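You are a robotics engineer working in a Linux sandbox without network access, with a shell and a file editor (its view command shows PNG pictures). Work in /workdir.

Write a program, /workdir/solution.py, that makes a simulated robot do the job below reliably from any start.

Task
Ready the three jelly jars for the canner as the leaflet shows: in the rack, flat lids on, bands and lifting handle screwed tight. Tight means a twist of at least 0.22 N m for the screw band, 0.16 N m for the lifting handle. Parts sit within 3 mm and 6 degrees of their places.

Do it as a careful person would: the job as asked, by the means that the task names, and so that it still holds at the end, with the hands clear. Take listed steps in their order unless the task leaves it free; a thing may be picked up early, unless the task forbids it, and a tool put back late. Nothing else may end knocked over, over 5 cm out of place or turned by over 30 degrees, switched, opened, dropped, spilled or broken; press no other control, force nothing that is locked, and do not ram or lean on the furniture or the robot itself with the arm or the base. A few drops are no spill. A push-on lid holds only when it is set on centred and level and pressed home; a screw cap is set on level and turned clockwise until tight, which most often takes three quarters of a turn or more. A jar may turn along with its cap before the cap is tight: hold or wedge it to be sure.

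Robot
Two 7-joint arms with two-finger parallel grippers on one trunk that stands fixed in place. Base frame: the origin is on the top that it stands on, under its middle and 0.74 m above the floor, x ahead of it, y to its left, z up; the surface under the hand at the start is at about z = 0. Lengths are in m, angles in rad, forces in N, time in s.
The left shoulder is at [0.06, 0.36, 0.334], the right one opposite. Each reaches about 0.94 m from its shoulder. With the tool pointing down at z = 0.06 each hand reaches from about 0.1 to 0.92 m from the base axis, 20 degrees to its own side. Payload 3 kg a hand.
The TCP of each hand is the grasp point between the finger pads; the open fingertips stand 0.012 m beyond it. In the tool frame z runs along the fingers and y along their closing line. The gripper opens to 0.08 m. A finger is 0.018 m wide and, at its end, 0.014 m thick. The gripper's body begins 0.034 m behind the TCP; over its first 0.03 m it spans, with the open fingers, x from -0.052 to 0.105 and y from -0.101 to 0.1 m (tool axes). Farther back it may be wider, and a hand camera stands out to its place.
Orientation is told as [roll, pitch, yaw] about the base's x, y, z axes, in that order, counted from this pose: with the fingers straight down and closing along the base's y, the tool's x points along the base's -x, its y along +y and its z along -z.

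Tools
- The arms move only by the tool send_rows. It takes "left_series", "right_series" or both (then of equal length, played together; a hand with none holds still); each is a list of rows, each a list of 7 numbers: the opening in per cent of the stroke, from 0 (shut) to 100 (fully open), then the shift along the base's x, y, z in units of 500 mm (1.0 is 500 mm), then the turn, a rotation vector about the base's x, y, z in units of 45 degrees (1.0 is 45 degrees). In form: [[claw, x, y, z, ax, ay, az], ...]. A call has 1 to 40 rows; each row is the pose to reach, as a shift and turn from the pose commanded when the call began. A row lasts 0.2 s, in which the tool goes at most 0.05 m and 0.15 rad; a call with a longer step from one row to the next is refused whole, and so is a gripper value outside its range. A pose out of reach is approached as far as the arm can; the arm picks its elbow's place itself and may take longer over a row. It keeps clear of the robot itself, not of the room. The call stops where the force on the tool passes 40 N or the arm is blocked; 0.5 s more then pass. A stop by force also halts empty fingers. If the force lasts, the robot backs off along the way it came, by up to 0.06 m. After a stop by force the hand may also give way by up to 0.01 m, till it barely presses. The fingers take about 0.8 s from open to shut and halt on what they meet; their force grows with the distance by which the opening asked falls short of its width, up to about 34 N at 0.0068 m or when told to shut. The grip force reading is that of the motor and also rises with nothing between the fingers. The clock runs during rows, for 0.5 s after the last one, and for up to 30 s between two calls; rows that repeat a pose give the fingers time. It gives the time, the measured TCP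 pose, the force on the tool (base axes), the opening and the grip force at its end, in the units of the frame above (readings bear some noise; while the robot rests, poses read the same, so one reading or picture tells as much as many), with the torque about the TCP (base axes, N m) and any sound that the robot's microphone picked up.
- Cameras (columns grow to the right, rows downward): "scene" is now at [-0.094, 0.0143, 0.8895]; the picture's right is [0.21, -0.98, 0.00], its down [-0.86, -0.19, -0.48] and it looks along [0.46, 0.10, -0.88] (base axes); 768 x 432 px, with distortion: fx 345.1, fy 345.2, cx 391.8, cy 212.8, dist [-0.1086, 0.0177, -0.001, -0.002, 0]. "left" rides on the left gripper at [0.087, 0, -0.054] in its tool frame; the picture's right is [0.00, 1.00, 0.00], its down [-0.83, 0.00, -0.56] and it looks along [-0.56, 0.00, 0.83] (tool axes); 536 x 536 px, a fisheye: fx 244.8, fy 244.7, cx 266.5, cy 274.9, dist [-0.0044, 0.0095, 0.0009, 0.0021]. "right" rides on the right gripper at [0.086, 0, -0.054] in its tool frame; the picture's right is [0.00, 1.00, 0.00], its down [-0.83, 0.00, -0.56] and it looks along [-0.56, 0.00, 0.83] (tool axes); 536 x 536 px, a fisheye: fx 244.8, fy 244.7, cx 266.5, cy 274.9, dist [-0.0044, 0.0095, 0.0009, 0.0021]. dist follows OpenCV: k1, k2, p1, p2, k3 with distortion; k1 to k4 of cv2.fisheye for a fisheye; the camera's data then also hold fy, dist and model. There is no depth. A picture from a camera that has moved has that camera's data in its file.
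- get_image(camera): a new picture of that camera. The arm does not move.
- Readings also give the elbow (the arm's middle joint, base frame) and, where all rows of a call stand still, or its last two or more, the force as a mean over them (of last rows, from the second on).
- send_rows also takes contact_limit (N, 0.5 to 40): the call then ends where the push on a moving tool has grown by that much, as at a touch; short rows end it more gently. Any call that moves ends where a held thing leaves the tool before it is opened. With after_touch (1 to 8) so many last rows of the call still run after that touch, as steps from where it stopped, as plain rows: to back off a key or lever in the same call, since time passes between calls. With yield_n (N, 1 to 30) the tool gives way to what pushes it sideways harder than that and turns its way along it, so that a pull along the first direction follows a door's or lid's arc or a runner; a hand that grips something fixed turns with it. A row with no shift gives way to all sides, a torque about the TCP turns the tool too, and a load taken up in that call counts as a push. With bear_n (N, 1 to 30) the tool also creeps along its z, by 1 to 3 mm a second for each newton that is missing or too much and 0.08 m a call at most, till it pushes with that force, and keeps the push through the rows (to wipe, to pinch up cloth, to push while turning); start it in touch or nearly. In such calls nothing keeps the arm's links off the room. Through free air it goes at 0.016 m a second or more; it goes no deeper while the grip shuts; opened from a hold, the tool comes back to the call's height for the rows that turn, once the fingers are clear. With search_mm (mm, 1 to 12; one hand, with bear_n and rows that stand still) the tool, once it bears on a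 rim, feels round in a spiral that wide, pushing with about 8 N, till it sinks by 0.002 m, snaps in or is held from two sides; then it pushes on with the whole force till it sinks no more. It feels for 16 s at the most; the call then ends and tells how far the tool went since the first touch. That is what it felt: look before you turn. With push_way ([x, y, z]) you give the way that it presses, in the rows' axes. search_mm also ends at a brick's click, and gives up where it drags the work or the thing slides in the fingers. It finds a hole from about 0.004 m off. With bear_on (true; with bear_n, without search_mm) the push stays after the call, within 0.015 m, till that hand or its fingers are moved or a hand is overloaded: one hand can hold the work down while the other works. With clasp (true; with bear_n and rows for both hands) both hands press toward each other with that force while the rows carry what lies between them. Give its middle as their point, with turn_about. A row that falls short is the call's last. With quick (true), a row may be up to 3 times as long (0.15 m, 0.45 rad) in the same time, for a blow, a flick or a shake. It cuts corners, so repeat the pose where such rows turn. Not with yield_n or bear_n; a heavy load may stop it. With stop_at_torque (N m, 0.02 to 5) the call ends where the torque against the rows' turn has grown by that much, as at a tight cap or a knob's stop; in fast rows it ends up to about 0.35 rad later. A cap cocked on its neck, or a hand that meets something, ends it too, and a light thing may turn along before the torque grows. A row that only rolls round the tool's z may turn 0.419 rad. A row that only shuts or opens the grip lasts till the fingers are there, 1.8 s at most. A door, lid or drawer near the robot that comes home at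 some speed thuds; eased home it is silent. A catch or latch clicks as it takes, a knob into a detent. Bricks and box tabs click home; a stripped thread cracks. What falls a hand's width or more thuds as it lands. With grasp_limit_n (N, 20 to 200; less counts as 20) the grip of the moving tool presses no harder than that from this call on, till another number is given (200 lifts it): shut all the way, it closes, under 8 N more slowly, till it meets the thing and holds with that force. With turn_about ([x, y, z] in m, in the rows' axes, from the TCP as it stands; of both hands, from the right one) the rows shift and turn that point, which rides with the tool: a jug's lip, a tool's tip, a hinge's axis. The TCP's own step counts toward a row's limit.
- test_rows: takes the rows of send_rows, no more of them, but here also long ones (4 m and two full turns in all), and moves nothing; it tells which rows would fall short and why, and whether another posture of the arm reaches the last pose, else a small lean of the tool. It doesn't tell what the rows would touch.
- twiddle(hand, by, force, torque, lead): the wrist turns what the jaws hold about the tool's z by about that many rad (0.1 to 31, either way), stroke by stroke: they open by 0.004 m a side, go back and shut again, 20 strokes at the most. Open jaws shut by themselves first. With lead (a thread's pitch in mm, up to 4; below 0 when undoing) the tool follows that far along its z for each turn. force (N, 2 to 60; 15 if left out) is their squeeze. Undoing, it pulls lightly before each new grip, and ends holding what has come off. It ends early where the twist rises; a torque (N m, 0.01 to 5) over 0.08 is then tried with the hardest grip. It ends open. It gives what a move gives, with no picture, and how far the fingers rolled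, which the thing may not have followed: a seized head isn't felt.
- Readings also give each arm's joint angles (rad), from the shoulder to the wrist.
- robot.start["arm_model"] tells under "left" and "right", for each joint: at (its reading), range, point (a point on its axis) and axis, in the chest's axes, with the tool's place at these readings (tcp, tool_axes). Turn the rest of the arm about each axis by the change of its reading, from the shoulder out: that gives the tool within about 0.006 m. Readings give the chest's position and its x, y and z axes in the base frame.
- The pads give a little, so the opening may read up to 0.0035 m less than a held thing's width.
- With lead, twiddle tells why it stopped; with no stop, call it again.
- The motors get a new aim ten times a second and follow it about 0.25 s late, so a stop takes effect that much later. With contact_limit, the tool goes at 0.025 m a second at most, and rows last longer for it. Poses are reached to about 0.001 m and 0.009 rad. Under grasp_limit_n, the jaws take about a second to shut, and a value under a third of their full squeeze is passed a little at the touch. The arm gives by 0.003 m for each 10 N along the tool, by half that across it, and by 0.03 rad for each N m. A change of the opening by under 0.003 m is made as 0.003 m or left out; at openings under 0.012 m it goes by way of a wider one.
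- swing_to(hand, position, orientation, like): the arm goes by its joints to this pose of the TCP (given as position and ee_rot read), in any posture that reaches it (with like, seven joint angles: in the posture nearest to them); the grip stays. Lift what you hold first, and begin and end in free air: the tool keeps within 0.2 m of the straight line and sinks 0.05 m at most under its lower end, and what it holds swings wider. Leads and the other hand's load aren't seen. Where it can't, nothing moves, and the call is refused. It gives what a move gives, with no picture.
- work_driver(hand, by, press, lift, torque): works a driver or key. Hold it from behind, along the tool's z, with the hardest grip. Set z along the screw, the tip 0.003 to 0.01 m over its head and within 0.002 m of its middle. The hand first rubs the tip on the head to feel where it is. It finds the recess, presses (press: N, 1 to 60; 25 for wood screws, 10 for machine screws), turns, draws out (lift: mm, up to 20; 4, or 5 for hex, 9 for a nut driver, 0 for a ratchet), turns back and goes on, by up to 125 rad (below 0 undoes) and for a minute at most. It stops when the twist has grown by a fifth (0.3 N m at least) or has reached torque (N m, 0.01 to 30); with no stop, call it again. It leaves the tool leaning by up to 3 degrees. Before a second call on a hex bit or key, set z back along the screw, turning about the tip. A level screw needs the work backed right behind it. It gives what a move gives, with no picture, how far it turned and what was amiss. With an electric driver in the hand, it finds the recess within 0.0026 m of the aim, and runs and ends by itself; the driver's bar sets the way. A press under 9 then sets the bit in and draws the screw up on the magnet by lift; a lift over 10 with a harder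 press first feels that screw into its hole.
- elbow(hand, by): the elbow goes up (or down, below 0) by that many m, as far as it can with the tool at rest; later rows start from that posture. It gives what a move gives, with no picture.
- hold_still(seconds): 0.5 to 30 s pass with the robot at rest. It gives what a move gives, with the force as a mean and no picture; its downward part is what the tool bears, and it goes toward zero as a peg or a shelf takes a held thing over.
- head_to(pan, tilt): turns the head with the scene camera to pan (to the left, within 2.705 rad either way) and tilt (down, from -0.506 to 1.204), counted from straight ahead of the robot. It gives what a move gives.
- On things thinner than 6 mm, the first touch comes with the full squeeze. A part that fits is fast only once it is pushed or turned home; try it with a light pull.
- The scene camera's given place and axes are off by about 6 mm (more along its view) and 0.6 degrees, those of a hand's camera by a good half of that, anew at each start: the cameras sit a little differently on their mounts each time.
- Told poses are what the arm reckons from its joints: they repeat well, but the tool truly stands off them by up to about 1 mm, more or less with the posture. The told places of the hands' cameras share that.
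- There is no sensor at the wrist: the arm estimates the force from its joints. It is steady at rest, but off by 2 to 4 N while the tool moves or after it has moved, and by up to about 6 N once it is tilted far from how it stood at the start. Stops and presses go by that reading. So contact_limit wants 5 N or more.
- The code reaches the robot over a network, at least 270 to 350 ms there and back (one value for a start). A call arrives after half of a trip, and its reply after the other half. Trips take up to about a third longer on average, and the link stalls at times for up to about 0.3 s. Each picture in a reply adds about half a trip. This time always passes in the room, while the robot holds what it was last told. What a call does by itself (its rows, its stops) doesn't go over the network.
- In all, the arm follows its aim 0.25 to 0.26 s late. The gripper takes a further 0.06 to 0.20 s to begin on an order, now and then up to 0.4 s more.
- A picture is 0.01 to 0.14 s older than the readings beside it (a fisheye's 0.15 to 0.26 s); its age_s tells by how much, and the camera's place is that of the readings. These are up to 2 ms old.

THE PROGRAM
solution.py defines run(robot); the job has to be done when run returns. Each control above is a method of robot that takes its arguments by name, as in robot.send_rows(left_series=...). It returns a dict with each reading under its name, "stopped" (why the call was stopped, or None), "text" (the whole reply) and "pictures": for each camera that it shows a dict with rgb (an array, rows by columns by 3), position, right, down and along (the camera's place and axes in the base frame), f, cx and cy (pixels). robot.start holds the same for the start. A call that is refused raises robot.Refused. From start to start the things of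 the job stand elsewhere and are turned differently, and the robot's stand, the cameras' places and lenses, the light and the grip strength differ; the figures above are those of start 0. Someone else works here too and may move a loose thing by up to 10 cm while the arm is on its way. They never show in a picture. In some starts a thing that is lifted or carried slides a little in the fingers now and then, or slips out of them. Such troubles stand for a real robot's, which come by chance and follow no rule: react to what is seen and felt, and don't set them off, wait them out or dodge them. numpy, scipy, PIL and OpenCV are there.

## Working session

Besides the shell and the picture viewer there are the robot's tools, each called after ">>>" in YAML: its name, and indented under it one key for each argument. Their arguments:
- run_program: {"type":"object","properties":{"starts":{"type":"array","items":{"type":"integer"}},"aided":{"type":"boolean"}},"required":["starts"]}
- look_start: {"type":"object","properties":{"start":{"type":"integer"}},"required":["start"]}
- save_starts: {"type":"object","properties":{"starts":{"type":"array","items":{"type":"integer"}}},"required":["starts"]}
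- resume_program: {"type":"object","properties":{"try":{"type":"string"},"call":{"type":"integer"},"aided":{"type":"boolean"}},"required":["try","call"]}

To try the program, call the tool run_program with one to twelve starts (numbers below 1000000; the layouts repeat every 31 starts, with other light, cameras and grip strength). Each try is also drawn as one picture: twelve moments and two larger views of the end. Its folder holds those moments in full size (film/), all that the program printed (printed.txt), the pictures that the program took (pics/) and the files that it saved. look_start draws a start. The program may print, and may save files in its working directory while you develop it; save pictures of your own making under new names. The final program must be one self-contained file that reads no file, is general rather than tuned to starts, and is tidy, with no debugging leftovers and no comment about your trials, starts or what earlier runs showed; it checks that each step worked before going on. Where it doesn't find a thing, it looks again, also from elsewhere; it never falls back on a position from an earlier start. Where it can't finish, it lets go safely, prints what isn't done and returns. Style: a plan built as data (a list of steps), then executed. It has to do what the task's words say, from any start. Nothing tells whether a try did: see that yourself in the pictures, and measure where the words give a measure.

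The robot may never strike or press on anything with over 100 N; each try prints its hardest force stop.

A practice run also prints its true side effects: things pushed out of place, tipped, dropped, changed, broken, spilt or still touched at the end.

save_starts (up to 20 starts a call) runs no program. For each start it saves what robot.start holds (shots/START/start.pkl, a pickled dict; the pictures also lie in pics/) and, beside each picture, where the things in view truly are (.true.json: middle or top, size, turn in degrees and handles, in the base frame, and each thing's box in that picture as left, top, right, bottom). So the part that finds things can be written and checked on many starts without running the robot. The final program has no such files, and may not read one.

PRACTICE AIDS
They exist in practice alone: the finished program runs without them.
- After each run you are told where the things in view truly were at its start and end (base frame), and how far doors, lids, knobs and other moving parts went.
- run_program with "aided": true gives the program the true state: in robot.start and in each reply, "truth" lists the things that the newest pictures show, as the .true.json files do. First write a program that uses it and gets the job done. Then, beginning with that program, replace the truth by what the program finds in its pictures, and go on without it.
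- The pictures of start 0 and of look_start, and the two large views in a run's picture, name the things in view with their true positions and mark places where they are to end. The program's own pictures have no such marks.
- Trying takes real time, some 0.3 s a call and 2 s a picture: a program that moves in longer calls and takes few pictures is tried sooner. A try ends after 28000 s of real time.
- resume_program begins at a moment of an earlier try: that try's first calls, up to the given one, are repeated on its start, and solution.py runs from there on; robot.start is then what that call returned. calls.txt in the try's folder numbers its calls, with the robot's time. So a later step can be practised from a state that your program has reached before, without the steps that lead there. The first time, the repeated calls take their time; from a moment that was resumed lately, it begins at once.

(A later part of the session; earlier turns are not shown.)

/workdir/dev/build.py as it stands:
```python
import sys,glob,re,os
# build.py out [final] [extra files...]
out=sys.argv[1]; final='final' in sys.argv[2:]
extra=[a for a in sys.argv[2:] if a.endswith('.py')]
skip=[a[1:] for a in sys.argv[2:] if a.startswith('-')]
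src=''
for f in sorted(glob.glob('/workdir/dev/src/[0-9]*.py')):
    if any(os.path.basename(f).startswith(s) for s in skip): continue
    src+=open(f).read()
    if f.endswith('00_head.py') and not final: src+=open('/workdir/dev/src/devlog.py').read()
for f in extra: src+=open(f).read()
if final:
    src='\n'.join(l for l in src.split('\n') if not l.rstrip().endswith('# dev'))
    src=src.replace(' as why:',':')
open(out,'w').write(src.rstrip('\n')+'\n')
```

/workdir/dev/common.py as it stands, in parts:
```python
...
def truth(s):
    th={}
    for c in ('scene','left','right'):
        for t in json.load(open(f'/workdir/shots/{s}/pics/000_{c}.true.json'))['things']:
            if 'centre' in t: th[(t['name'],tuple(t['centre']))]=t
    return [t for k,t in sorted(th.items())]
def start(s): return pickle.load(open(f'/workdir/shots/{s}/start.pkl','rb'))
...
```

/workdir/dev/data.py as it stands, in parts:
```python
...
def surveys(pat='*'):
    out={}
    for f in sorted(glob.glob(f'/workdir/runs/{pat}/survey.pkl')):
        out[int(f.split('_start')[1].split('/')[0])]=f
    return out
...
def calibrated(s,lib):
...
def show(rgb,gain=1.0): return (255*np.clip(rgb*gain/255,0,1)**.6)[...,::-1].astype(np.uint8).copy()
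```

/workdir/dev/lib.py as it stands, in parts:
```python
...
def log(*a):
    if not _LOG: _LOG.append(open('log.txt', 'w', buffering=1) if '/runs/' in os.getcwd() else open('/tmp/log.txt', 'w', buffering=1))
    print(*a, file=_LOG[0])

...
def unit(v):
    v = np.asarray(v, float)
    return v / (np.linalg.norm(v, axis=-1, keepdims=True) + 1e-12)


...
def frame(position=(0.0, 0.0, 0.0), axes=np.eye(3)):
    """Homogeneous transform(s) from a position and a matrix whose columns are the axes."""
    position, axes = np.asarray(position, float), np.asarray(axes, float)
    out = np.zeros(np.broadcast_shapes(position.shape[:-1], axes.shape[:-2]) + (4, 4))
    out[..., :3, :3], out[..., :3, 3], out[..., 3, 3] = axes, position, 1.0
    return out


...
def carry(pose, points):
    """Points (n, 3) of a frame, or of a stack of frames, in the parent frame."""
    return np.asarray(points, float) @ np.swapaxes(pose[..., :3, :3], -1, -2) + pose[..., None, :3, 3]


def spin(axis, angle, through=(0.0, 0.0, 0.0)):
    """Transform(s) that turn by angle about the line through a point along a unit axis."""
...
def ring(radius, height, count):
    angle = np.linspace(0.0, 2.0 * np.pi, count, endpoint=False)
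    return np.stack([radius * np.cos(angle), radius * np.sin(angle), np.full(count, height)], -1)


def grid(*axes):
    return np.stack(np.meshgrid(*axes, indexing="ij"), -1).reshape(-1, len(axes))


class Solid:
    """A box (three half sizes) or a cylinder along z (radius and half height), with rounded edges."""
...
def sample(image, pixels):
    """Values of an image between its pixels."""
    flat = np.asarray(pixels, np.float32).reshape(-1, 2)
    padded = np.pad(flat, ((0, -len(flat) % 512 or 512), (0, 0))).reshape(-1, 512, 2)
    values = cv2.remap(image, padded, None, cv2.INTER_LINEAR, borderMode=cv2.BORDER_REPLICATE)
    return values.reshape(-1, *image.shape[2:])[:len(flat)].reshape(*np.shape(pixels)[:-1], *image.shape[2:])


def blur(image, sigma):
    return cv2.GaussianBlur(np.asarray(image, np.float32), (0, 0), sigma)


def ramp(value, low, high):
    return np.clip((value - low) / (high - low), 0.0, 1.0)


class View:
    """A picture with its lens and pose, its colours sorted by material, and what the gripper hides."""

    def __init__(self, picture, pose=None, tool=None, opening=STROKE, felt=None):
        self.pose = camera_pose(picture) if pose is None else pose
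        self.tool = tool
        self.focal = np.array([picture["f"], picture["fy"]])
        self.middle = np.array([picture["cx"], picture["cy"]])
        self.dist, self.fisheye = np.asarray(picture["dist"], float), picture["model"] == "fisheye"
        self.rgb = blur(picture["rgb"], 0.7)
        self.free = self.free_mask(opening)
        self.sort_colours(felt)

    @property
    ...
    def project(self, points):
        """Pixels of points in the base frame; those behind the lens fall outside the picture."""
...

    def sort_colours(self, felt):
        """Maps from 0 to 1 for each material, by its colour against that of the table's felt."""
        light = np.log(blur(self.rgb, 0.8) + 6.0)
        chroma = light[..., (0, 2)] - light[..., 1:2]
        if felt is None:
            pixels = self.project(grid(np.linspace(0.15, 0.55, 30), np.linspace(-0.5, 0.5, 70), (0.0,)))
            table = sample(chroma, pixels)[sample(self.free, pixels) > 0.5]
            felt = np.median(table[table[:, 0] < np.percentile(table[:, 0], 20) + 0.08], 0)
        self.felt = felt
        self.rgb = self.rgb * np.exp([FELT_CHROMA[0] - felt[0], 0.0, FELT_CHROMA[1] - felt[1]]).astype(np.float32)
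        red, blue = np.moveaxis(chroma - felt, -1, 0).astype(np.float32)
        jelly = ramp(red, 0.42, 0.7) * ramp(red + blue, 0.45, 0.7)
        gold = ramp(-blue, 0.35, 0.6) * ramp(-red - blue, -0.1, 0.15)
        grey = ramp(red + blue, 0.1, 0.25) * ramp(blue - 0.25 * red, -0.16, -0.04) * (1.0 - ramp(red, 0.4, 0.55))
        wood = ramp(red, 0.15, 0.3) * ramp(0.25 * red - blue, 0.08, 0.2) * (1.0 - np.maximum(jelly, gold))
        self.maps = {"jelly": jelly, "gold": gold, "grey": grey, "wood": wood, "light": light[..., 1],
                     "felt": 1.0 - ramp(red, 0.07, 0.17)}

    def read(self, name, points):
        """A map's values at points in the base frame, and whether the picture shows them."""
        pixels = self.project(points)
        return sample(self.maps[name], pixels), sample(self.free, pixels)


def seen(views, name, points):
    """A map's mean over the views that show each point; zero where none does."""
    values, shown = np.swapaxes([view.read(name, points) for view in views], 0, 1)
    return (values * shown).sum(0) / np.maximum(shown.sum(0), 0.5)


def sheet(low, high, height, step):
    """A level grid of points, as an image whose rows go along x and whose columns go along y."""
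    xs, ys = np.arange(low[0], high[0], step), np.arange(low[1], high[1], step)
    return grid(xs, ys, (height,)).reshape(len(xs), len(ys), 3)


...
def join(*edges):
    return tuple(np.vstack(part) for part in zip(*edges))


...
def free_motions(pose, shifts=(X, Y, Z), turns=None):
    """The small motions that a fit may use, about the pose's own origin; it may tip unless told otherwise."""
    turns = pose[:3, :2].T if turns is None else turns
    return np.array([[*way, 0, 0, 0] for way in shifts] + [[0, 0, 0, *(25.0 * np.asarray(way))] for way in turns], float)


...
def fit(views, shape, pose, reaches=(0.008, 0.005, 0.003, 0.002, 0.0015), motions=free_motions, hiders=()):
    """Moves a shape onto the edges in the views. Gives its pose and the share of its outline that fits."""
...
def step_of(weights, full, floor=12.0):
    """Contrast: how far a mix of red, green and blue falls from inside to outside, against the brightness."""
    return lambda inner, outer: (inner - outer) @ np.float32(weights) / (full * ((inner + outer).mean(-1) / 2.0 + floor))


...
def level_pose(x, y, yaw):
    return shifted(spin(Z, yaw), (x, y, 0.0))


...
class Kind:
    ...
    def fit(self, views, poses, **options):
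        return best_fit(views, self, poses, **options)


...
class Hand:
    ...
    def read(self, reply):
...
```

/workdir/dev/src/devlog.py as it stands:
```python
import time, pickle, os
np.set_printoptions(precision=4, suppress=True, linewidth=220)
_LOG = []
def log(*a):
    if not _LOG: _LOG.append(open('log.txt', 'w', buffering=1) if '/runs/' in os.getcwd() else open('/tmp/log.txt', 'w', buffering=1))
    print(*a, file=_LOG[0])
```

```bash
cd /workdir; cut -c1-200 runs/010_start0/log.txt | awk 'NR>10' | grep -v '^rows' | paste - - | sed 's/rack \[[^|]*|//; s/\[0\.[0-9]*, [-0-9.]*, 0\.[0-9]*\] y/y/g' | cut -c1-150; for r in 011 012; do echo "=== $r"; sed -n '/^def run/,$p' runs/${r}_start0/solution.py | head -30; cut -c1-200 runs/${r}_start0/log.txt | tail -22; done
```

```text
   T  jar y156 t0 | lid y160 t0 | band y-44 t0	      L [0.27, -0.31, -0.24] [-2.765, -1.571, 1.201]
   T  jar y156 t0 | lid y161 t0 | band y-43 t0	      L [0.41, -0.23, 0.16] [3.11, -1.571, 1.615]
   T  jar y157 t0 | lid y161 t0 | band y-43 t0	      L [0.21, -0.36, 0.44] [3.002, -1.571, 1.733]
   T  jar y157 t0 | lid y162 t0 | band y-42 t0	      L [0.18, -0.33, 0.5] [-2.825, -1.571, 1.279]
   T  jar y157 t0 | lid y162 t0 | band y-41 t0	      L [0.11, -0.44, 0.42] [-2.654, -1.571, 1.103]
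   T  jar y157 t0 | lid y162 t0 | band y-41 t0	      L [0.25, -0.37, 0.38] [-2.981, -1.571, 1.429]
   T  jar y157 t0 | lid y162 t0 | band y-41 t0	      L [0.37, -0.38, -0.61] [2.901, -1.571, 1.801]
   T  jar y155 t0 | lid y160 t0 | band y-43 t0	      L [0.31, -0.4, -0.62] [3.117, -1.571, 1.583]
   T  jar y155 t0 | lid y160 t0 | band y-43 t0	      L [0.27, -0.43, -0.48] [-3.093, -1.571, 1.513]
   T  jar y156 t0 | lid y161 t0 | band y-42 t0	      L [0.31, -0.3, -0.72] [-2.696, -1.571, 1.11]
   T  jar y155 t0 | lid y160 t0 | band y-43 t0	      L [0.22, -0.28, -0.95] [-2.339, -1.571, 0.74]
   T  jar y154 t0 | lid y159 t0 | band y-44 t0	      L [0.22, -0.37, -0.99] [-2.768, -1.571, 1.171]
   T  jar y155 t0 | lid y159 t0 | band y-44 t0	      L [0.22, -0.36, -1.0] [2.955, -1.571, 1.735]
   T  jar y155 t0 | lid y160 t0 | band y-44 t0	      L [0.19, -0.35, -0.89] [-3.03, -1.571, 1.442]
   T  jar y155 t0 | lid y160 t0 | band y-44 t0	      L [0.31, -0.3, -0.82] [3.105, -1.571, 1.592]
   T  jar y155 t0 | lid y160 t0 | band y-44 t0	      L [0.21, -0.37, -0.71] [-3.068, -1.571, 1.485]
   T  jar y155 t0 | lid y160 t0 | band y-43 t0	      L [0.28, -0.32, -0.48] [-2.97, -1.571, 1.393]
   T  jar y156 t0 | lid y160 t0 | band y-43 t0	      L [0.15, -0.28, -0.74] [-3.035, -1.571, 1.452]
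   T  jar y155 t0 | lid y160 t0 | band y-43 t0	      L [0.3, -0.37, -1.11] [-3.114, -1.571, 1.517]
   T  jar y155 t0 | lid y159 t0 | band y-44 t0	      L [0.26, -0.39, -1.06] [2.634, -1.571, 2.052]
   T  jar y154 t0 | lid y159 t0 | band y-44 t0	      L [0.32, -0.33, -0.91] [3.079, -1.571, 1.611]
   T  jar y155 t0 | lid y159 t0 | band y-44 t0	      L [0.21, -0.36, -0.84] [3.124, -1.571, 1.569]
   T  jar y155 t0 | lid y159 t0 | band y-44 t0	      L [0.17, -0.36, -0.67] [-2.878, -1.571, 1.292]
   T  jar y155 t0 | lid y160 t0 | band y-44 t0	      L [0.35, -0.31, -0.53] [-2.972, -1.571, 1.391]
   T  jar y155 t0 | lid y160 t0 | band y-44 t0	      L [0.05, -0.36, -0.45] [2.981, -1.571, 1.724]
   T  jar y155 t0 | lid y160 t0 | band y-44 t0	      L [0.54, -0.29, -0.63] [-2.881, -1.571, 1.298]
   T  jar y155 t0 | lid y160 t0 | band y-44 t0	      L [0.32, -0.34, -1.05] [-3.14, -1.571, 1.544]
   T  jar y154 t0 | lid y159 t0 | band y-45 t0	      L [0.33, -0.41, -1.04] [2.765, -1.571, 1.922]
   T  jar y154 t0 | lid y159 t0 | band y-45 t0	      L [0.33, -0.35, -0.9] [-2.742, -1.571, 1.15]
   T  jar y154 t0 | lid y159 t0 | band y-45 t0	      L [0.32, -0.33, -0.9] [-2.876, -1.571, 1.286]
   T  jar y155 t0 | lid y159 t0 | band y-45 t0	
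=== 011
def run(robot):
    quiet()
    x=X(robot); x.g['right']=0; x.log=lambda *a:None
    c=[0.408,0.095]
    def turn(a,n,g,**kw):
        z=pose(x.r,'right')[1][:,2]
        x.rows('right',[[g,0,0,0,*(z*a*(i+1)/n/(np.pi/4))] for i in range(n)],**kw)
        r=x.r; print(a,kw,r['right_position'],r['right_ee_rot'][2],r['right_force'],r['right_ft_torque'][2],relyaw(x,c),[l[:110] for l in r['text'].split('\n') if not l.startswith(('left','right','chest','head','clock'))] or '')
    for N in (4,7,10,13,16,20,25,30):
        turn(0,6,0,bear_n=N)
        for k in range(3): turn(0.15,3,0,bear_n=N)
        turn(0,6,0,bear_n=30)
        turn(-0.2,4,0,bear_n=30)
0.15 {'bear_n': 16} [0.4094, 0.0941, 0.0667] -0.824 [-1.6, -3.1, 16.5] 0.04 jar y-154 band y11 z0.062 rel 165 
0.15 {'bear_n': 16} [0.4098, 0.0941, 0.0667] -0.976 [-1.7, -4.5, 16.3] -0.13 jar y-163 band y3 z0.062 rel 166 
0 {'bear_n': 30} [0.4097, 0.0941, 0.0665] -0.977 [-4.3, -7.9, 31.8] -0.18 jar y-163 band y2 z0.062 rel 165 
-0.2 {'bear_n': 30} [0.4099, 0.0945, 0.0666] -0.786 [-3.9, -7.8, 30.7] -0.14 jar y-162 band y13 z0.062 rel 175 
0 {'bear_n': 20} [0.4098, 0.0946, 0.0667] -0.784 [-1.4, -4.9, 20.9] -0.1 jar y-162 band y13 z0.062 rel 175 
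0.15 {'bear_n': 20} [0.4096, 0.0943, 0.0665] -0.929 [-2.5, -5.0, 22.5] 0.06 jar y-163 band y5 z0.062 rel 168 
0.15 {'bear_n': 20} [0.4096, 0.094, 0.0665] -1.073 [-2.1, -4.9, 21.1] 0.04 jar y-168 band y-3 z0.062 rel 165 
0.15 {'bear_n': 20} [0.4095, 0.094, 0.0666] -1.225 [-3.4, -5.0, 22.0] 0.05 jar y-176 band y-12 z0.062 rel 164 
0 {'bear_n': 30} [0.4097, 0.0941, 0.0665] -1.227 [-4.7, -6.3, 28.4] 0.01 jar y-176 band y-12 z0.062 rel 164 
-0.2 {'bear_n': 30} [0.4106, 0.0942, 0.0666] -1.033 [-3.9, -7.3, 31.1] 0.01 jar y-174 band y-1 z0.062 rel 173 
0 {'bear_n': 25} [0.4106, 0.0943, 0.0667] -1.033 [-2.4, -4.8, 23.8] 0.02 jar y-174 band y-1 z0.062 rel 173 
0.15 {'bear_n': 25} [0.4099, 0.0943, 0.0667] -1.18 [-2.4, -5.2, 22.7] -0.02 jar y-175 band y-9 z0.062 rel 166 
0.15 {'bear_n': 25} [0.4096, 0.0945, 0.0667] -1.326 [-4.4, -5.0, 24.9] 0.06 jar y179 band y-18 z0.062 rel 163 
0.15 {'bear_n': 25} [0.4096, 0.0941, 0.0667] -1.475 [-3.3, -5.4, 24.3] 0.06 jar y171 band y-26 z0.062 rel 163 
0 {'bear_n': 30} [0.4099, 0.0943, 0.0667] -1.477 [-6.0, -7.1, 30.3] 0.01 jar y171 band y-26 z0.062 rel 163 
-0.2 {'bear_n': 30} [0.4104, 0.0943, 0.0667] -1.283 [-4.1, -7.4, 30.4] -0.11 jar y172 band y-15 z0.062 rel 173 
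0 {'bear_n': 30} [0.4102, 0.0945, 0.0665] -1.281 [-2.7, -6.4, 26.9] -0.06 jar y172 band y-15 z0.062 rel 173 
0.15 {'bear_n': 30} [0.41, 0.0946, 0.0664] -1.424 [-5.1, -6.7, 30.0] -0.06 jar y172 band y-23 z0.062 rel 165 
0.15 {'bear_n': 30} [0.4093, 0.0946, 0.0665] -1.574 [-5.4, -7.3, 29.8] 0.13 jar y166 band y-32 z0.062 rel 162 
0.15 {'bear_n': 30} [0.4095, 0.0947, 0.0665] -1.723 [-4.7, -6.6, 30.3] 0.17 jar y158 band y-41 z0.062 rel 161 
0 {'bear_n': 30} [0.4095, 0.0949, 0.0665] -1.728 [-4.2, -5.9, 28.0] 0.02 jar y158 band y-41 z0.062 rel 161 
-0.2 {'bear_n': 30} [0.4102, 0.0943, 0.0663] -1.537 [-4.9, -7.9, 30.1] -0.37 jar y168 band y-30 z0.062 rel 162 
=== 012
def run(robot):
    quiet()
    x=X(robot); x.g['right']=0; x.log=lambda *a:None
    c=[0.408,0.095]
    def turn(a,n,g,d=(0,0,0),**kw):
        z=pose(x.r,'right')[1][:,2]; d=np.array(d)
        x.rows('right',[[g,*(d*(i+1)/n/0.5),*(z*a*(i+1)/n/(np.pi/4))] for i in range(n)],**kw)
        r=x.r; rk=[t for t in r['truth'] if 'rack' in t['name']][0]
        print(a,np.round(d,4),kw,r['right_position'],r['right_ee_rot'],r['right_force'],r['right_ft_torque'][2],relyaw(x,c),rk['centre'][:2],rk['yaw'],[t['tilt'] for t in r['truth'] if 'jar' in t['name'] and abs(t['centre'][0]-c[0])<0.02 and abs(t['centre'][1]-c[1])<0.03],[l[:110] for l in r['text'].split('\n') if not l.startswith(('left','right','chest','head','clock'))] or '')
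    N=15
    turn(0,6,0,bear_n=N)
    turn(0.3,4,0,bear_n=N)
    for k in range(7):
        turn(0,3,0,d=[0,0.001,0],bear_n=N)
        turn(0.12,3,0,bear_n=N)
    turn(0,6,0,d=[0,-0.003,0],bear_n=30)
    turn(-0.3,4,0,bear_n=30)
    print('pad slip')
    for k in range(8):
        turn(0,3,0,d=[0,0,-0.001])
0.12 [0 0 0] {'bear_n': 15} [0.4096, 0.0952, 0.0667] [0.007, 0.002, -0.07] [-1.0, -7.1, 16.1] 0.13 jar y-110 band y55 z0.062 rel 165 [0.356, 0.093] -89.0 [1] 
0 [0.    0.001 0.   ] {'bear_n': 15} [0.4099, 0.0959, 0.0669] [0.004, 0.003, -0.071] [-1.2, -6.5, 14.4] 0.05 jar y-110 band y55 z0.062 rel 165 [0.356, 0.094] -89.0 [1] 
0.12 [0 0 0] {'bear_n': 15} [0.4094, 0.0956, 0.0669] [0.003, 0.005, -0.191] [-2.2, -7.3, 16.1] -0.04 jar y-117 band y48 z0.062 rel 165 [0.356, 0.094] -89.0 [1] 
0 [0.    0.001 0.   ] {'bear_n': 15} [0.4095, 0.0971, 0.0668] [0.005, 0.003, -0.192] [-1.9, -6.3, 15.5] -0.09 jar y-117 band y48 z0.062 rel 165 [0.356, 0.095] -89.0 [1] 
0.12 [0 0 0] {'bear_n': 15} [0.41, 0.0973, 0.0668] [0.004, 0.007, -0.304] [-2.1, -7.0, 15.4] 0.05 jar y-124 band y41 z0.062 rel 165 [0.356, 0.095] -89.0 [1] 
0 [0.    0.001 0.   ] {'bear_n': 15} [0.4103, 0.0984, 0.0669] [0.004, 0.007, -0.305] [-1.3, -6.2, 14.5] 0.03 jar y-124 band y41 z0.062 rel 165 [0.356, 0.096] -89.0 [1] 
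0.12 [0 0 0] {'bear_n': 15} [0.41, 0.0979, 0.0669] [0.005, 0.009, -0.426] [-2.1, -7.0, 16.6] 0.08 jar y-131 band y34 z0.062 rel 165 [0.356, 0.097] -89.0 [1] 
0 [0.    0.001 0.   ] {'bear_n': 15} [0.4101, 0.0989, 0.0669] [0.004, 0.011, -0.43] [-2.4, -7.1, 14.8] -0.01 jar y-131 band y34 z0.062 rel 165 [0.356, 0.097] -89.0 [1] 
0.12 [0 0 0] {'bear_n': 15} [0.41, 0.0989, 0.067] [0.002, 0.011, -0.545] [-1.4, -5.9, 14.4] 0.01 jar y-137 band y27 z0.062 rel 164 [0.356, 0.097] -89.0 [1] 
0 [0.    0.001 0.   ] {'bear_n': 15} [0.41, 0.0999, 0.0668] [0.004, 0.009, -0.546] [0.5, -5.8, 13.8] 0.04 jar y-137 band y27 z0.062 rel 164 [0.356, 0.098] -89.0 [1] 
0.12 [0 0 0] {'bear_n': 15} [0.4103, 0.0999, 0.0668] [0.0, 0.007, -0.67] [-0.5, -7.1, 15.6] 0.09 jar y-144 band y20 z0.062 rel 164 [0.356, 0.099] -89.0 [1] 
0 [ 0.    -0.003  0.   ] {'bear_n': 30} [0.4103, 0.0994, 0.0664] [0.014, 0.012, -0.67] [-2.7, -4.9, 27.9] 0.0 jar y-144 band y20 z0.062 rel 164 [0.356, 0.099] -89.0 [0] 
-0.3 [0 0 0] {'bear_n': 30} [0.4104, 0.0997, 0.0666] [0.016, 0.005, -0.377] [-1.8, -6.2, 30.3] -0.16 jar y-143 band y37 z0.062 rel 180 [0.356, 0.099] -89.0 [0] 
pad slip
0 [ 0.     0.    -0.001] {} [0.4105, 0.0997, 0.0666] [0.016, 0.005, -0.377] [-2.5, -4.6, 32.1] -0.16 jar y-143 band y37 z0.062 rel 180 [0.356, 0.099] -89.0 [0] 
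0 [ 0.     0.    -0.001] {} [0.4105, 0.0998, 0.0666] [0.016, 0.005, -0.375] [-3.2, -5.3, 34.6] -0.13 jar y-143 band y37 z0.062 rel 180 [0.356, 0.099] -89.0 [0] 
0 [ 0.     0.    -0.001] {} [0.4105, 0.0998, 0.0666] [0.016, 0.003, -0.375] [-4.0, -6.1, 37.2] -0.13 jar y-143 band y37 z0.062 rel 180 [0.356, 0.099] -89.0 [0] 
0 [ 0.     0.    -0.001] {} [0.4106, 0.0999, 0.0665] [0.016, 0.003, -0.375] [-4.6, -6.9, 39.6] -0.12 jar y-143 band y37 z0.062 rel 180 [0.356, 0.099] -89.0 [0] 
0 [ 0.     0.    -0.001] {} [0.4105, 0.1002, 0.0667] [0.017, 0.004, -0.373] [-0.6, -1.2, 3.4] -0.07 jar y-143 band y37 z0.062 rel 180 [0.357, 0.099] -89.0 [0] ['stops so far: 1, the hardest at 44 N', 
0 [ 0.     0.    -0.001] {} [0.4105, 0.1001, 0.0667] [0.017, 0.004, -0.373] [-1.4, -2.3, 5.3] -0.05 jar y-143 band y37 z0.062 rel 180 [0.357, 0.099] -89.0 [0] ['stops so far: 1, the hardest at 44 N']
0 [ 0.     0.    -0.001] {} [0.4106, 0.1002, 0.0667] [0.017, 0.003, -0.375] [-2.0, -3.1, 7.8] -0.05 jar y-143 band y37 z0.062 rel 180 [0.357, 0.099] -89.0 [0] ['stops so far: 1, the hardest at 44 N']
0 [ 0.     0.    -0.001] {} [0.4106, 0.1002, 0.0667] [0.017, 0.004, -0.374] [-2.8, -3.8, 10.2] -0.05 jar y-143 band y37 z0.062 rel 180 [0.357, 0.099] -89.0 [0] ['stops so far: 1, the hardest at 44 N']
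```

```bash
cd /workdir; python3 - <<'E'
import sys; sys.path.insert(0,'dev')
from data import *
import common,lib,cv2
from lib import *
ims=[]
for s in (0,1,5,9,13,20):
    st=common.start(s); v=View(st['pictures']['scene'])
    P=sheet((0.0,-0.9),(0.9,0.95),0.0,0.005)
    px=v.project(P); rgb=show(sample(v.rgb,px)*sample(v.free,px)[...,None])
    f=seen([v],'felt',P); w=seen([v],'wood',P)
    ims.append(np.hstack([rgb,np.dstack([0*f,255*f,255*w]).astype(np.uint8)])[::-1,::-1])
    print(s,[t['centre'] for t in common.truth(s) if 'rack' in t['name']], st['left_position'],st['right_position'])
cv2.imwrite('dev/a.png',np.vstack([np.hstack(ims[i:i+2]) for i in (0,2,4)]))
E
```

```text
0 [[0.352, 0.09, 0.013]] [0.5529, 0.1133, 0.3212] [0.5731, -0.3602, 0.2406]
1 [[0.352, -0.11, 0.013]] [0.6167, -0.0505, 0.2815] [0.3955, -0.4913, 0.2654]
5 [[0.352, -0.06, 0.013]] [0.6152, -0.1061, 0.2494] [0.3291, -0.5058, 0.2878]
9 [[0.302, -0.06, 0.013]] [0.5409, -0.0202, 0.2432] [0.4206, -0.4761, 0.3345]
13 [[0.352, -0.11, 0.013]] [0.6552, -0.0796, 0.2559] [0.4489, -0.4997, 0.3103]
20 [[0.352, 0.19, 0.013]] [0.5092, 0.2612, 0.329] [0.4966, -0.1859, 0.2437]
```

View /workdir/dev/a.png

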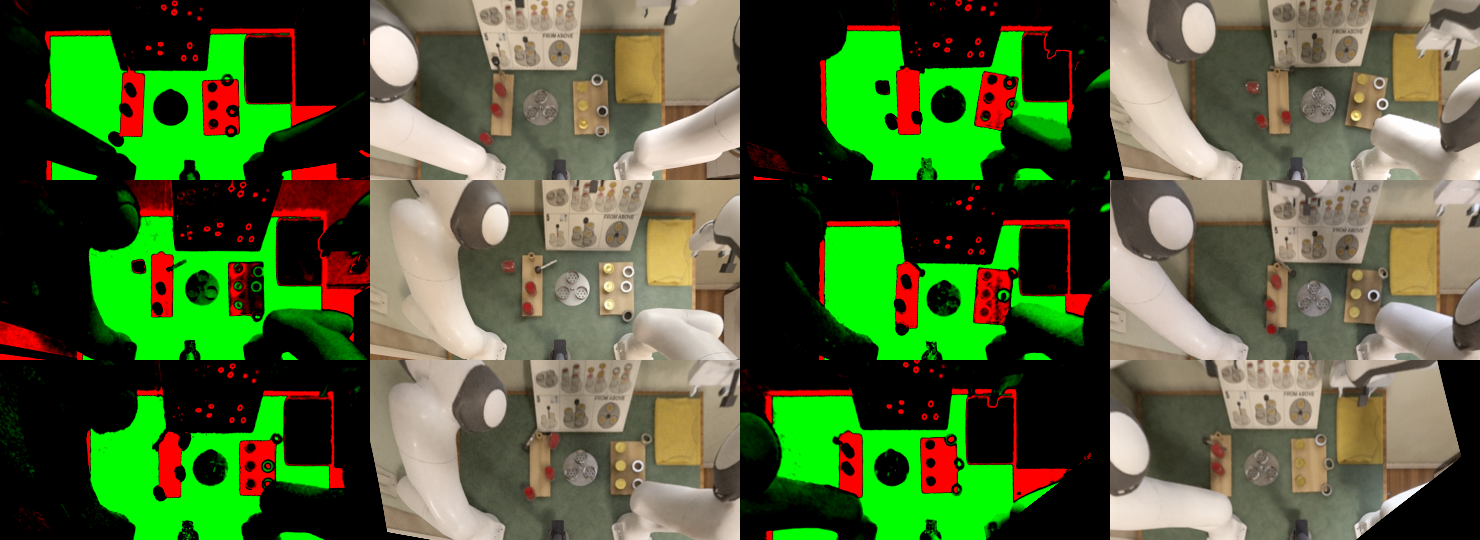

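```bash
cd /workdir; cat > dev/src/00_head.py <<'E'
"""Ready three jelly jars for the canner: into the rack, lids on, bands and lifting handle tight."""

from collections import namedtuple
from functools import cached_property

import cv2
import numpy as np
from scipy.optimize import least_squares
from scipy.spatial.transform import Rotation

E
cat > dev/src/05_const.py <<'E'
# --------------------------------------------------------------------------- sizes (m)

STROKE = 0.08
ROW_SHIFT, ROW_TURN = 0.5, np.pi / 4.0
FELT_CHROMA = (-0.08, -0.33)
RACK_RADIUS, RACK_FLOOR, CUP_SPREAD, CUP_RIM, HOLE_SPREAD = 0.086, 0.003, 0.052, 0.026, 0.016
BOARD_TOP, PEDESTAL_TOP = 0.012, 0.027
CARRY_HEIGHT = 0.085

E
python3 - <<'E'
import re
p='/workdir/dev/src/30_camera.py'; s=open(p).read()
a=s.index('    def sort_colours'); b=s.index('    def read(')
s=s[:a]+'''    def felt_colour(self):
        """Red and blue against green on the table's felt, the greenest thing in view."""
        pixels = self.project(grid(np.linspace(0.15, 0.55, 30), np.linspace(-0.5, 0.5, 70), (0.0,)))
        table = sample(chroma_of(self.rgb), pixels)[sample(self.free, pixels) > 0.5]
        return np.median(table[table[:, 0] < np.percentile(table[:, 0], 20) + 0.08], 0)

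    @cached_property
    def maps(self):
        """For each material a map from 0 to 1, and the logarithm of the brightness."""
        red, blue = np.moveaxis(chroma_of(self.rgb) - np.float32(FELT_CHROMA), -1, 0)
        felt = 1.0 - ramp(red, 0.07, 0.17)
        jelly = ramp(red, 0.42, 0.7) * ramp(red + blue, 0.45, 0.7)
        gold = ramp(-blue, 0.35, 0.6) * ramp(-red - blue, -0.1, 0.15)
        grey = ramp(red + blue, 0.1, 0.25) * ramp(blue - 0.25 * red, -0.16, -0.04) * (1.0 - ramp(red, 0.4, 0.55))
        wood = ramp(red, 0.15, 0.3) * ramp(0.25 * red - blue, 0.1, 0.22) * (1.0 - np.maximum(jelly, gold))
        plain = np.maximum(grey, 1.0 - np.max([felt, jelly, gold, wood], 0))
        return {"felt": felt, "jelly": jelly, "gold": gold, "grey": grey, "wood": wood, "plain": plain,
                "light": np.log(blur(self.rgb[..., 1], 0.8) + 6.0)}

    def cover(self, points):
        """Leaves out the part of the picture that a thing with these points takes up."""
        cv2.fillConvexPoly(self.free, cv2.convexHull(self.project(points).astype(np.int32)), 0.0)

'''+s[b:]
s=s.replace('''        self.sort_colours(felt)
''','''        self.felt = self.felt_colour() if felt is None else felt
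        self.rgb *= np.exp(np.insert(FELT_CHROMA - self.felt, 1, 0.0)).astype(np.float32)
''')
s=s.replace('''class View:''','''def chroma_of(rgb):
    light = np.log(blur(rgb, 0.8) + 6.0)
    return light[..., (0, 2)] - light[..., 1:2]


class View:''')
open(p,'w').write(s)
E
cat > dev/src/35_table.py <<'E'
# --------------------------------------------------------------------------- finding the table, boards and leaflet

def table_edges(views):
    """How far the felt top goes ahead and to the left, where the walls stand."""
    points = sheet((0.1, -0.9), (1.1, 1.1), 0.0, 0.005)
    felt = cv2.morphologyEx(np.uint8(seen(views, "felt", points) > 0.7), cv2.MORPH_OPEN, np.ones((3, 3), np.uint8))
    _, labels, stats, _ = cv2.connectedComponentsWithStats(felt, connectivity=4)
    top = labels == 1 + np.argmax(stats[1:, cv2.CC_STAT_AREA])
    far = np.where(top, points[..., 0], -1.0).max(0)[top.any(0)]
    left = np.where(top, points[..., 1], -1.0).max(1)[top.any(1)]
    return np.percentile(far, 95) + 0.015, np.percentile(left, 90) + 0.015


def level_motions(pose):
    return free_motions(pose, (X, Y), (0.25 * Z,))


def line_edge(a, b, outward, spacing=0.005):
    points = np.linspace(a, b, int(np.linalg.norm(np.subtract(a, b)) / spacing))[1:-1]
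    return points, np.broadcast_to(unit(outward), points.shape)


class Board:
    """A wooden board; its frame lies on the table under its middle."""

    contrast = staticmethod(step_of((1.0, -1.0, 0.0), 0.15))

    def __init__(self, length, width, socket=None):
        self.half, self.socket = np.array([length, width]) / 2.0, socket

    def outline(self, eye):
        x, y = self.half
        return join(*(line_edge((side * x, -y, BOARD_TOP), (side * x, y, BOARD_TOP), side * X) for side in (-1, 1)),
                    *(line_edge((-x, side * y, BOARD_TOP), (x, side * y, BOARD_TOP), side * Y) for side in (-1, 1)))

    def find(self, views, low, high):
        """Its pose, with x toward the socket if it has one, and how well it stands out."""
        step, yaws = 0.005, np.radians(np.arange(-90.0, 90.0, 4.0))
        points, offsets = sheet(low, high, BOARD_TOP, step), sheet((-0.2, -0.2), (0.201, 0.201), 0.0, step)
        wood = np.float32(seen(views, "wood", points) - seen(views, "felt", points))
        scores = []
        for yaw in yaws:
            beyond = (np.abs(offsets @ spin(Z, yaw)[:3, :2]) - self.half).max(-1)
            inside, around = beyond < 0.0, (beyond > 0.0) & (beyond < 0.02)
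            kernel = np.float32(inside / inside.sum() - around / around.sum())
            scores.append(cv2.filter2D(wood, -1, kernel, borderType=cv2.BORDER_CONSTANT) / 2.0)
        turn, row, column = np.unravel_index(np.argmax(scores), np.shape(scores))
        pose = fit(views, self, level_pose(*points[row, column, :2], yaws[turn]), motions=level_motions)[0]
        if self.socket:
            pose = max((pose, pose @ spin(Z, np.pi)), key=lambda way: -seen(
                views, "wood", carry(way, ring(0.003, 0.04, 8) + self.socket * X)).mean() + seen(
                views, "wood", carry(way, ring(0.011, 0.04, 8) + self.socket * X)).mean())
        return pose, np.max(scores)

    def solids(self, pose):
        socket = [Solid(pose @ frame(self.socket * X), (0.015, 0.04))] if self.socket else []
        return [Solid(pose, (*self.half, BOARD_TOP))] + socket


class Leaflet:
    """The folded card that stands behind the rack; its frame lies on the table under its ridge."""

    depth, width, height = 0.0965, 0.21, 0.265
    contrast = staticmethod(any_step)

    def face(self, across, up):
        """Points of the printed face, or of the table before it where up is below zero."""
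        y, up = grid(across, up).T
        return np.stack([np.where(up > 0.0, up * self.depth / self.height, up) - self.depth, y, np.maximum(up, 0.0)], -1)

    def outline(self, eye):
        foot = self.face((-self.width, self.width), (0.0,))
        top = self.face((-self.width, self.width), (0.15,))
        return join(line_edge(*foot, (-self.depth, 0.0, -self.height)),
                    line_edge(foot[0], top[0], -Y), line_edge(foot[1], top[1], Y))

    def find(self, views, rack):
        """Its pose, and how well it stands out."""
        inside = np.vstack([self.face(np.linspace(-0.2, 0.2, 15), (0.008, 0.02)),
                            self.face((-0.2, -0.19, 0.19, 0.2), np.linspace(0.01, 0.07, 4))])
        around = np.vstack([self.face(np.linspace(-0.2, 0.2, 15), (-0.006, -0.018)),
                            self.face((-0.23, -0.22, 0.22, 0.23), np.linspace(0.01, 0.07, 4))])
        spots = rack[:3, 3] + grid(np.arange(0.18, 0.36, 0.008), np.arange(-0.25, 0.25, 0.008), (0.0,))
        poses = (frame(spots)[:, None] @ spin(Z, np.radians(np.arange(-9.0, 10.0, 3.0)))).reshape(-1, 4, 4)
        scores = seen(views, "plain", carry(poses, inside)).mean(1) - seen(views, "plain", carry(poses, around)).mean(1)
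        return fit(views, self, poses[np.argmax(scores)], (0.006, 0.004, 0.003, 0.002), level_motions)[0], scores.max()

    def solids(self, pose):
        lean, half = np.arctan2(self.depth, self.height), np.hypot(self.depth, self.height) / 2.0
        faces = [frame((0.0, 0.0, self.height)) @ spin(Y, side * lean) @ frame((side * 0.015, 0.0, -half))
                 for side in (-1.0, 1.0)]
        return [Solid(pose @ face, (0.016, self.width, half)) for face in faces] + [
            Solid(pose, (self.depth / 2.0, self.width, self.height / 2.0))]


JAR_BOARD, LID_BOARD, LEAFLET = Board(0.3, 0.1, socket=0.13), Board(0.26, 0.17), Leaflet()


E
python3 dev/build.py dev/lib.py; cat > dev/t4.py <<'E'
import sys; sys.path.insert(0,'dev')
from data import *
import common,lib
from lib import *
E=[]
for s in range(31):
    st=common.start(s); v=View(st['pictures']['scene']); rk=[t['centre'] for t in common.truth(s) if 'rack' in t['name']][0]
    far,left=table_edges([v]); E.append((far-rk[0],left-rk[1]))
print(np.round(E,3).T)
for s in surveys():
    D=calibrated(s,lib); rack=D['cal']['left'][1]; c=rack[:3,3]
    V={sd:[r['view'] for r in D['rec'] if r['tag']=='over' and r['side']==sd] for sd in('left','right')}; A=V['left']+V['right']
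    t0=time.time()
    print(s,'edges',np.round(np.array(table_edges(A))-c[:2],3))
    for n,(p,sc) in (('jar board',JAR_BOARD.find(A,(0.05,c[1]-0.6),(0.7,c[1]+0.6))),('lid board',LID_BOARD.find(A,(0.05,c[1]-0.6),(0.7,c[1]+0.6))),('leaflet',LEAFLET.find(A,rack))):
        t=D['T'](n)[0]; print('  ',n,'%.2f'%sc,((p[:2,3]-t['centre'][:2])*1000).round(1),'yaw %.1f'%np.degrees(np.arctan2(p[1,0],p[0,0])),t['yaw']+90)
    print('  t',time.time()-t0)
E
python3 dev/t4.py
```

```text
[[0.388 0.403 0.398 0.368 0.358 0.373 0.368 0.363 0.373 0.373 0.378 0.363 0.378 0.378 0.363 0.383 0.388 0.363 0.368 0.378 0.383 0.398 0.388 0.358 0.39  0.363 0.398 0.368 0.383 0.393 0.363]
 [0.25  0.64  0.63  0.16  0.685 0.57  0.16  0.61  0.659 0.595 0.59  0.595 0.6   0.615 0.685 0.62  0.62  0.175 0.61  0.17  0.6   0.595 0.615 0.605 0.62  0.18  0.62  0.17  0.615 0.675 0.595]]
1 edges [0.379 0.61 ]
   jar board 0.54 [-2.2  0.5] yaw 1.2 1.0
   lid board 0.63 [-0.5  0.3] yaw -10.5 -10.0
   leaflet 0.72 [-0.4  5.2] yaw 1.5 1.0
  t 0.7621874809265137
18 edges [0.379 0.605]
   jar board 0.63 [0.3 0.1] yaw -0.4 0.0
   lid board 0.63 [ 0.6 -0.1] yaw -9.1 -9.0
   leaflet 0.79 [-1.2  1. ] yaw -0.0 0.0
  t 0.7621774673461914
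24 edges [0.194 0.243]
   jar board 0.50 [0.1 0.7] yaw 0.2 0.0
   lid board 0.65 [-0.7  0.9] yaw 2.2 2.0
   leaflet 0.88 [0.1 1.1] yaw -1.1 -1.0
  t 0.6364614963531494
27 edges [0.374 0.61 ]
   jar board 0.58 [-0.4  0.7] yaw -0.3 0.0
   lid board 0.63 [-0.6  0.7] yaw 2.5 2.0
   leaflet 0.88 [-1.3 -5.4] yaw -1.1 -1.0
  t 0.6980621814727783
3 edges [0.369 0.61 ]
   jar board 0.56 [0.6 1.3] yaw 0.1 0.0
   lid board 0.65 [-0.4 -0.3] yaw 2.3 2.0
   leaflet 0.81 [-4.2 -0.2] yaw 0.5 0.0
  t 0.6598708629608154
4 edges [0.374 0.61 ]
   jar board 0.63 [-1.8  0.7] yaw -0.0 0.0
   lid board 0.60 [ 0.  -0.2] yaw 3.6 4.0
   leaflet 0.83 [-0.3  1.3] yaw 0.5 0.0
  t 0.636237621307373
```

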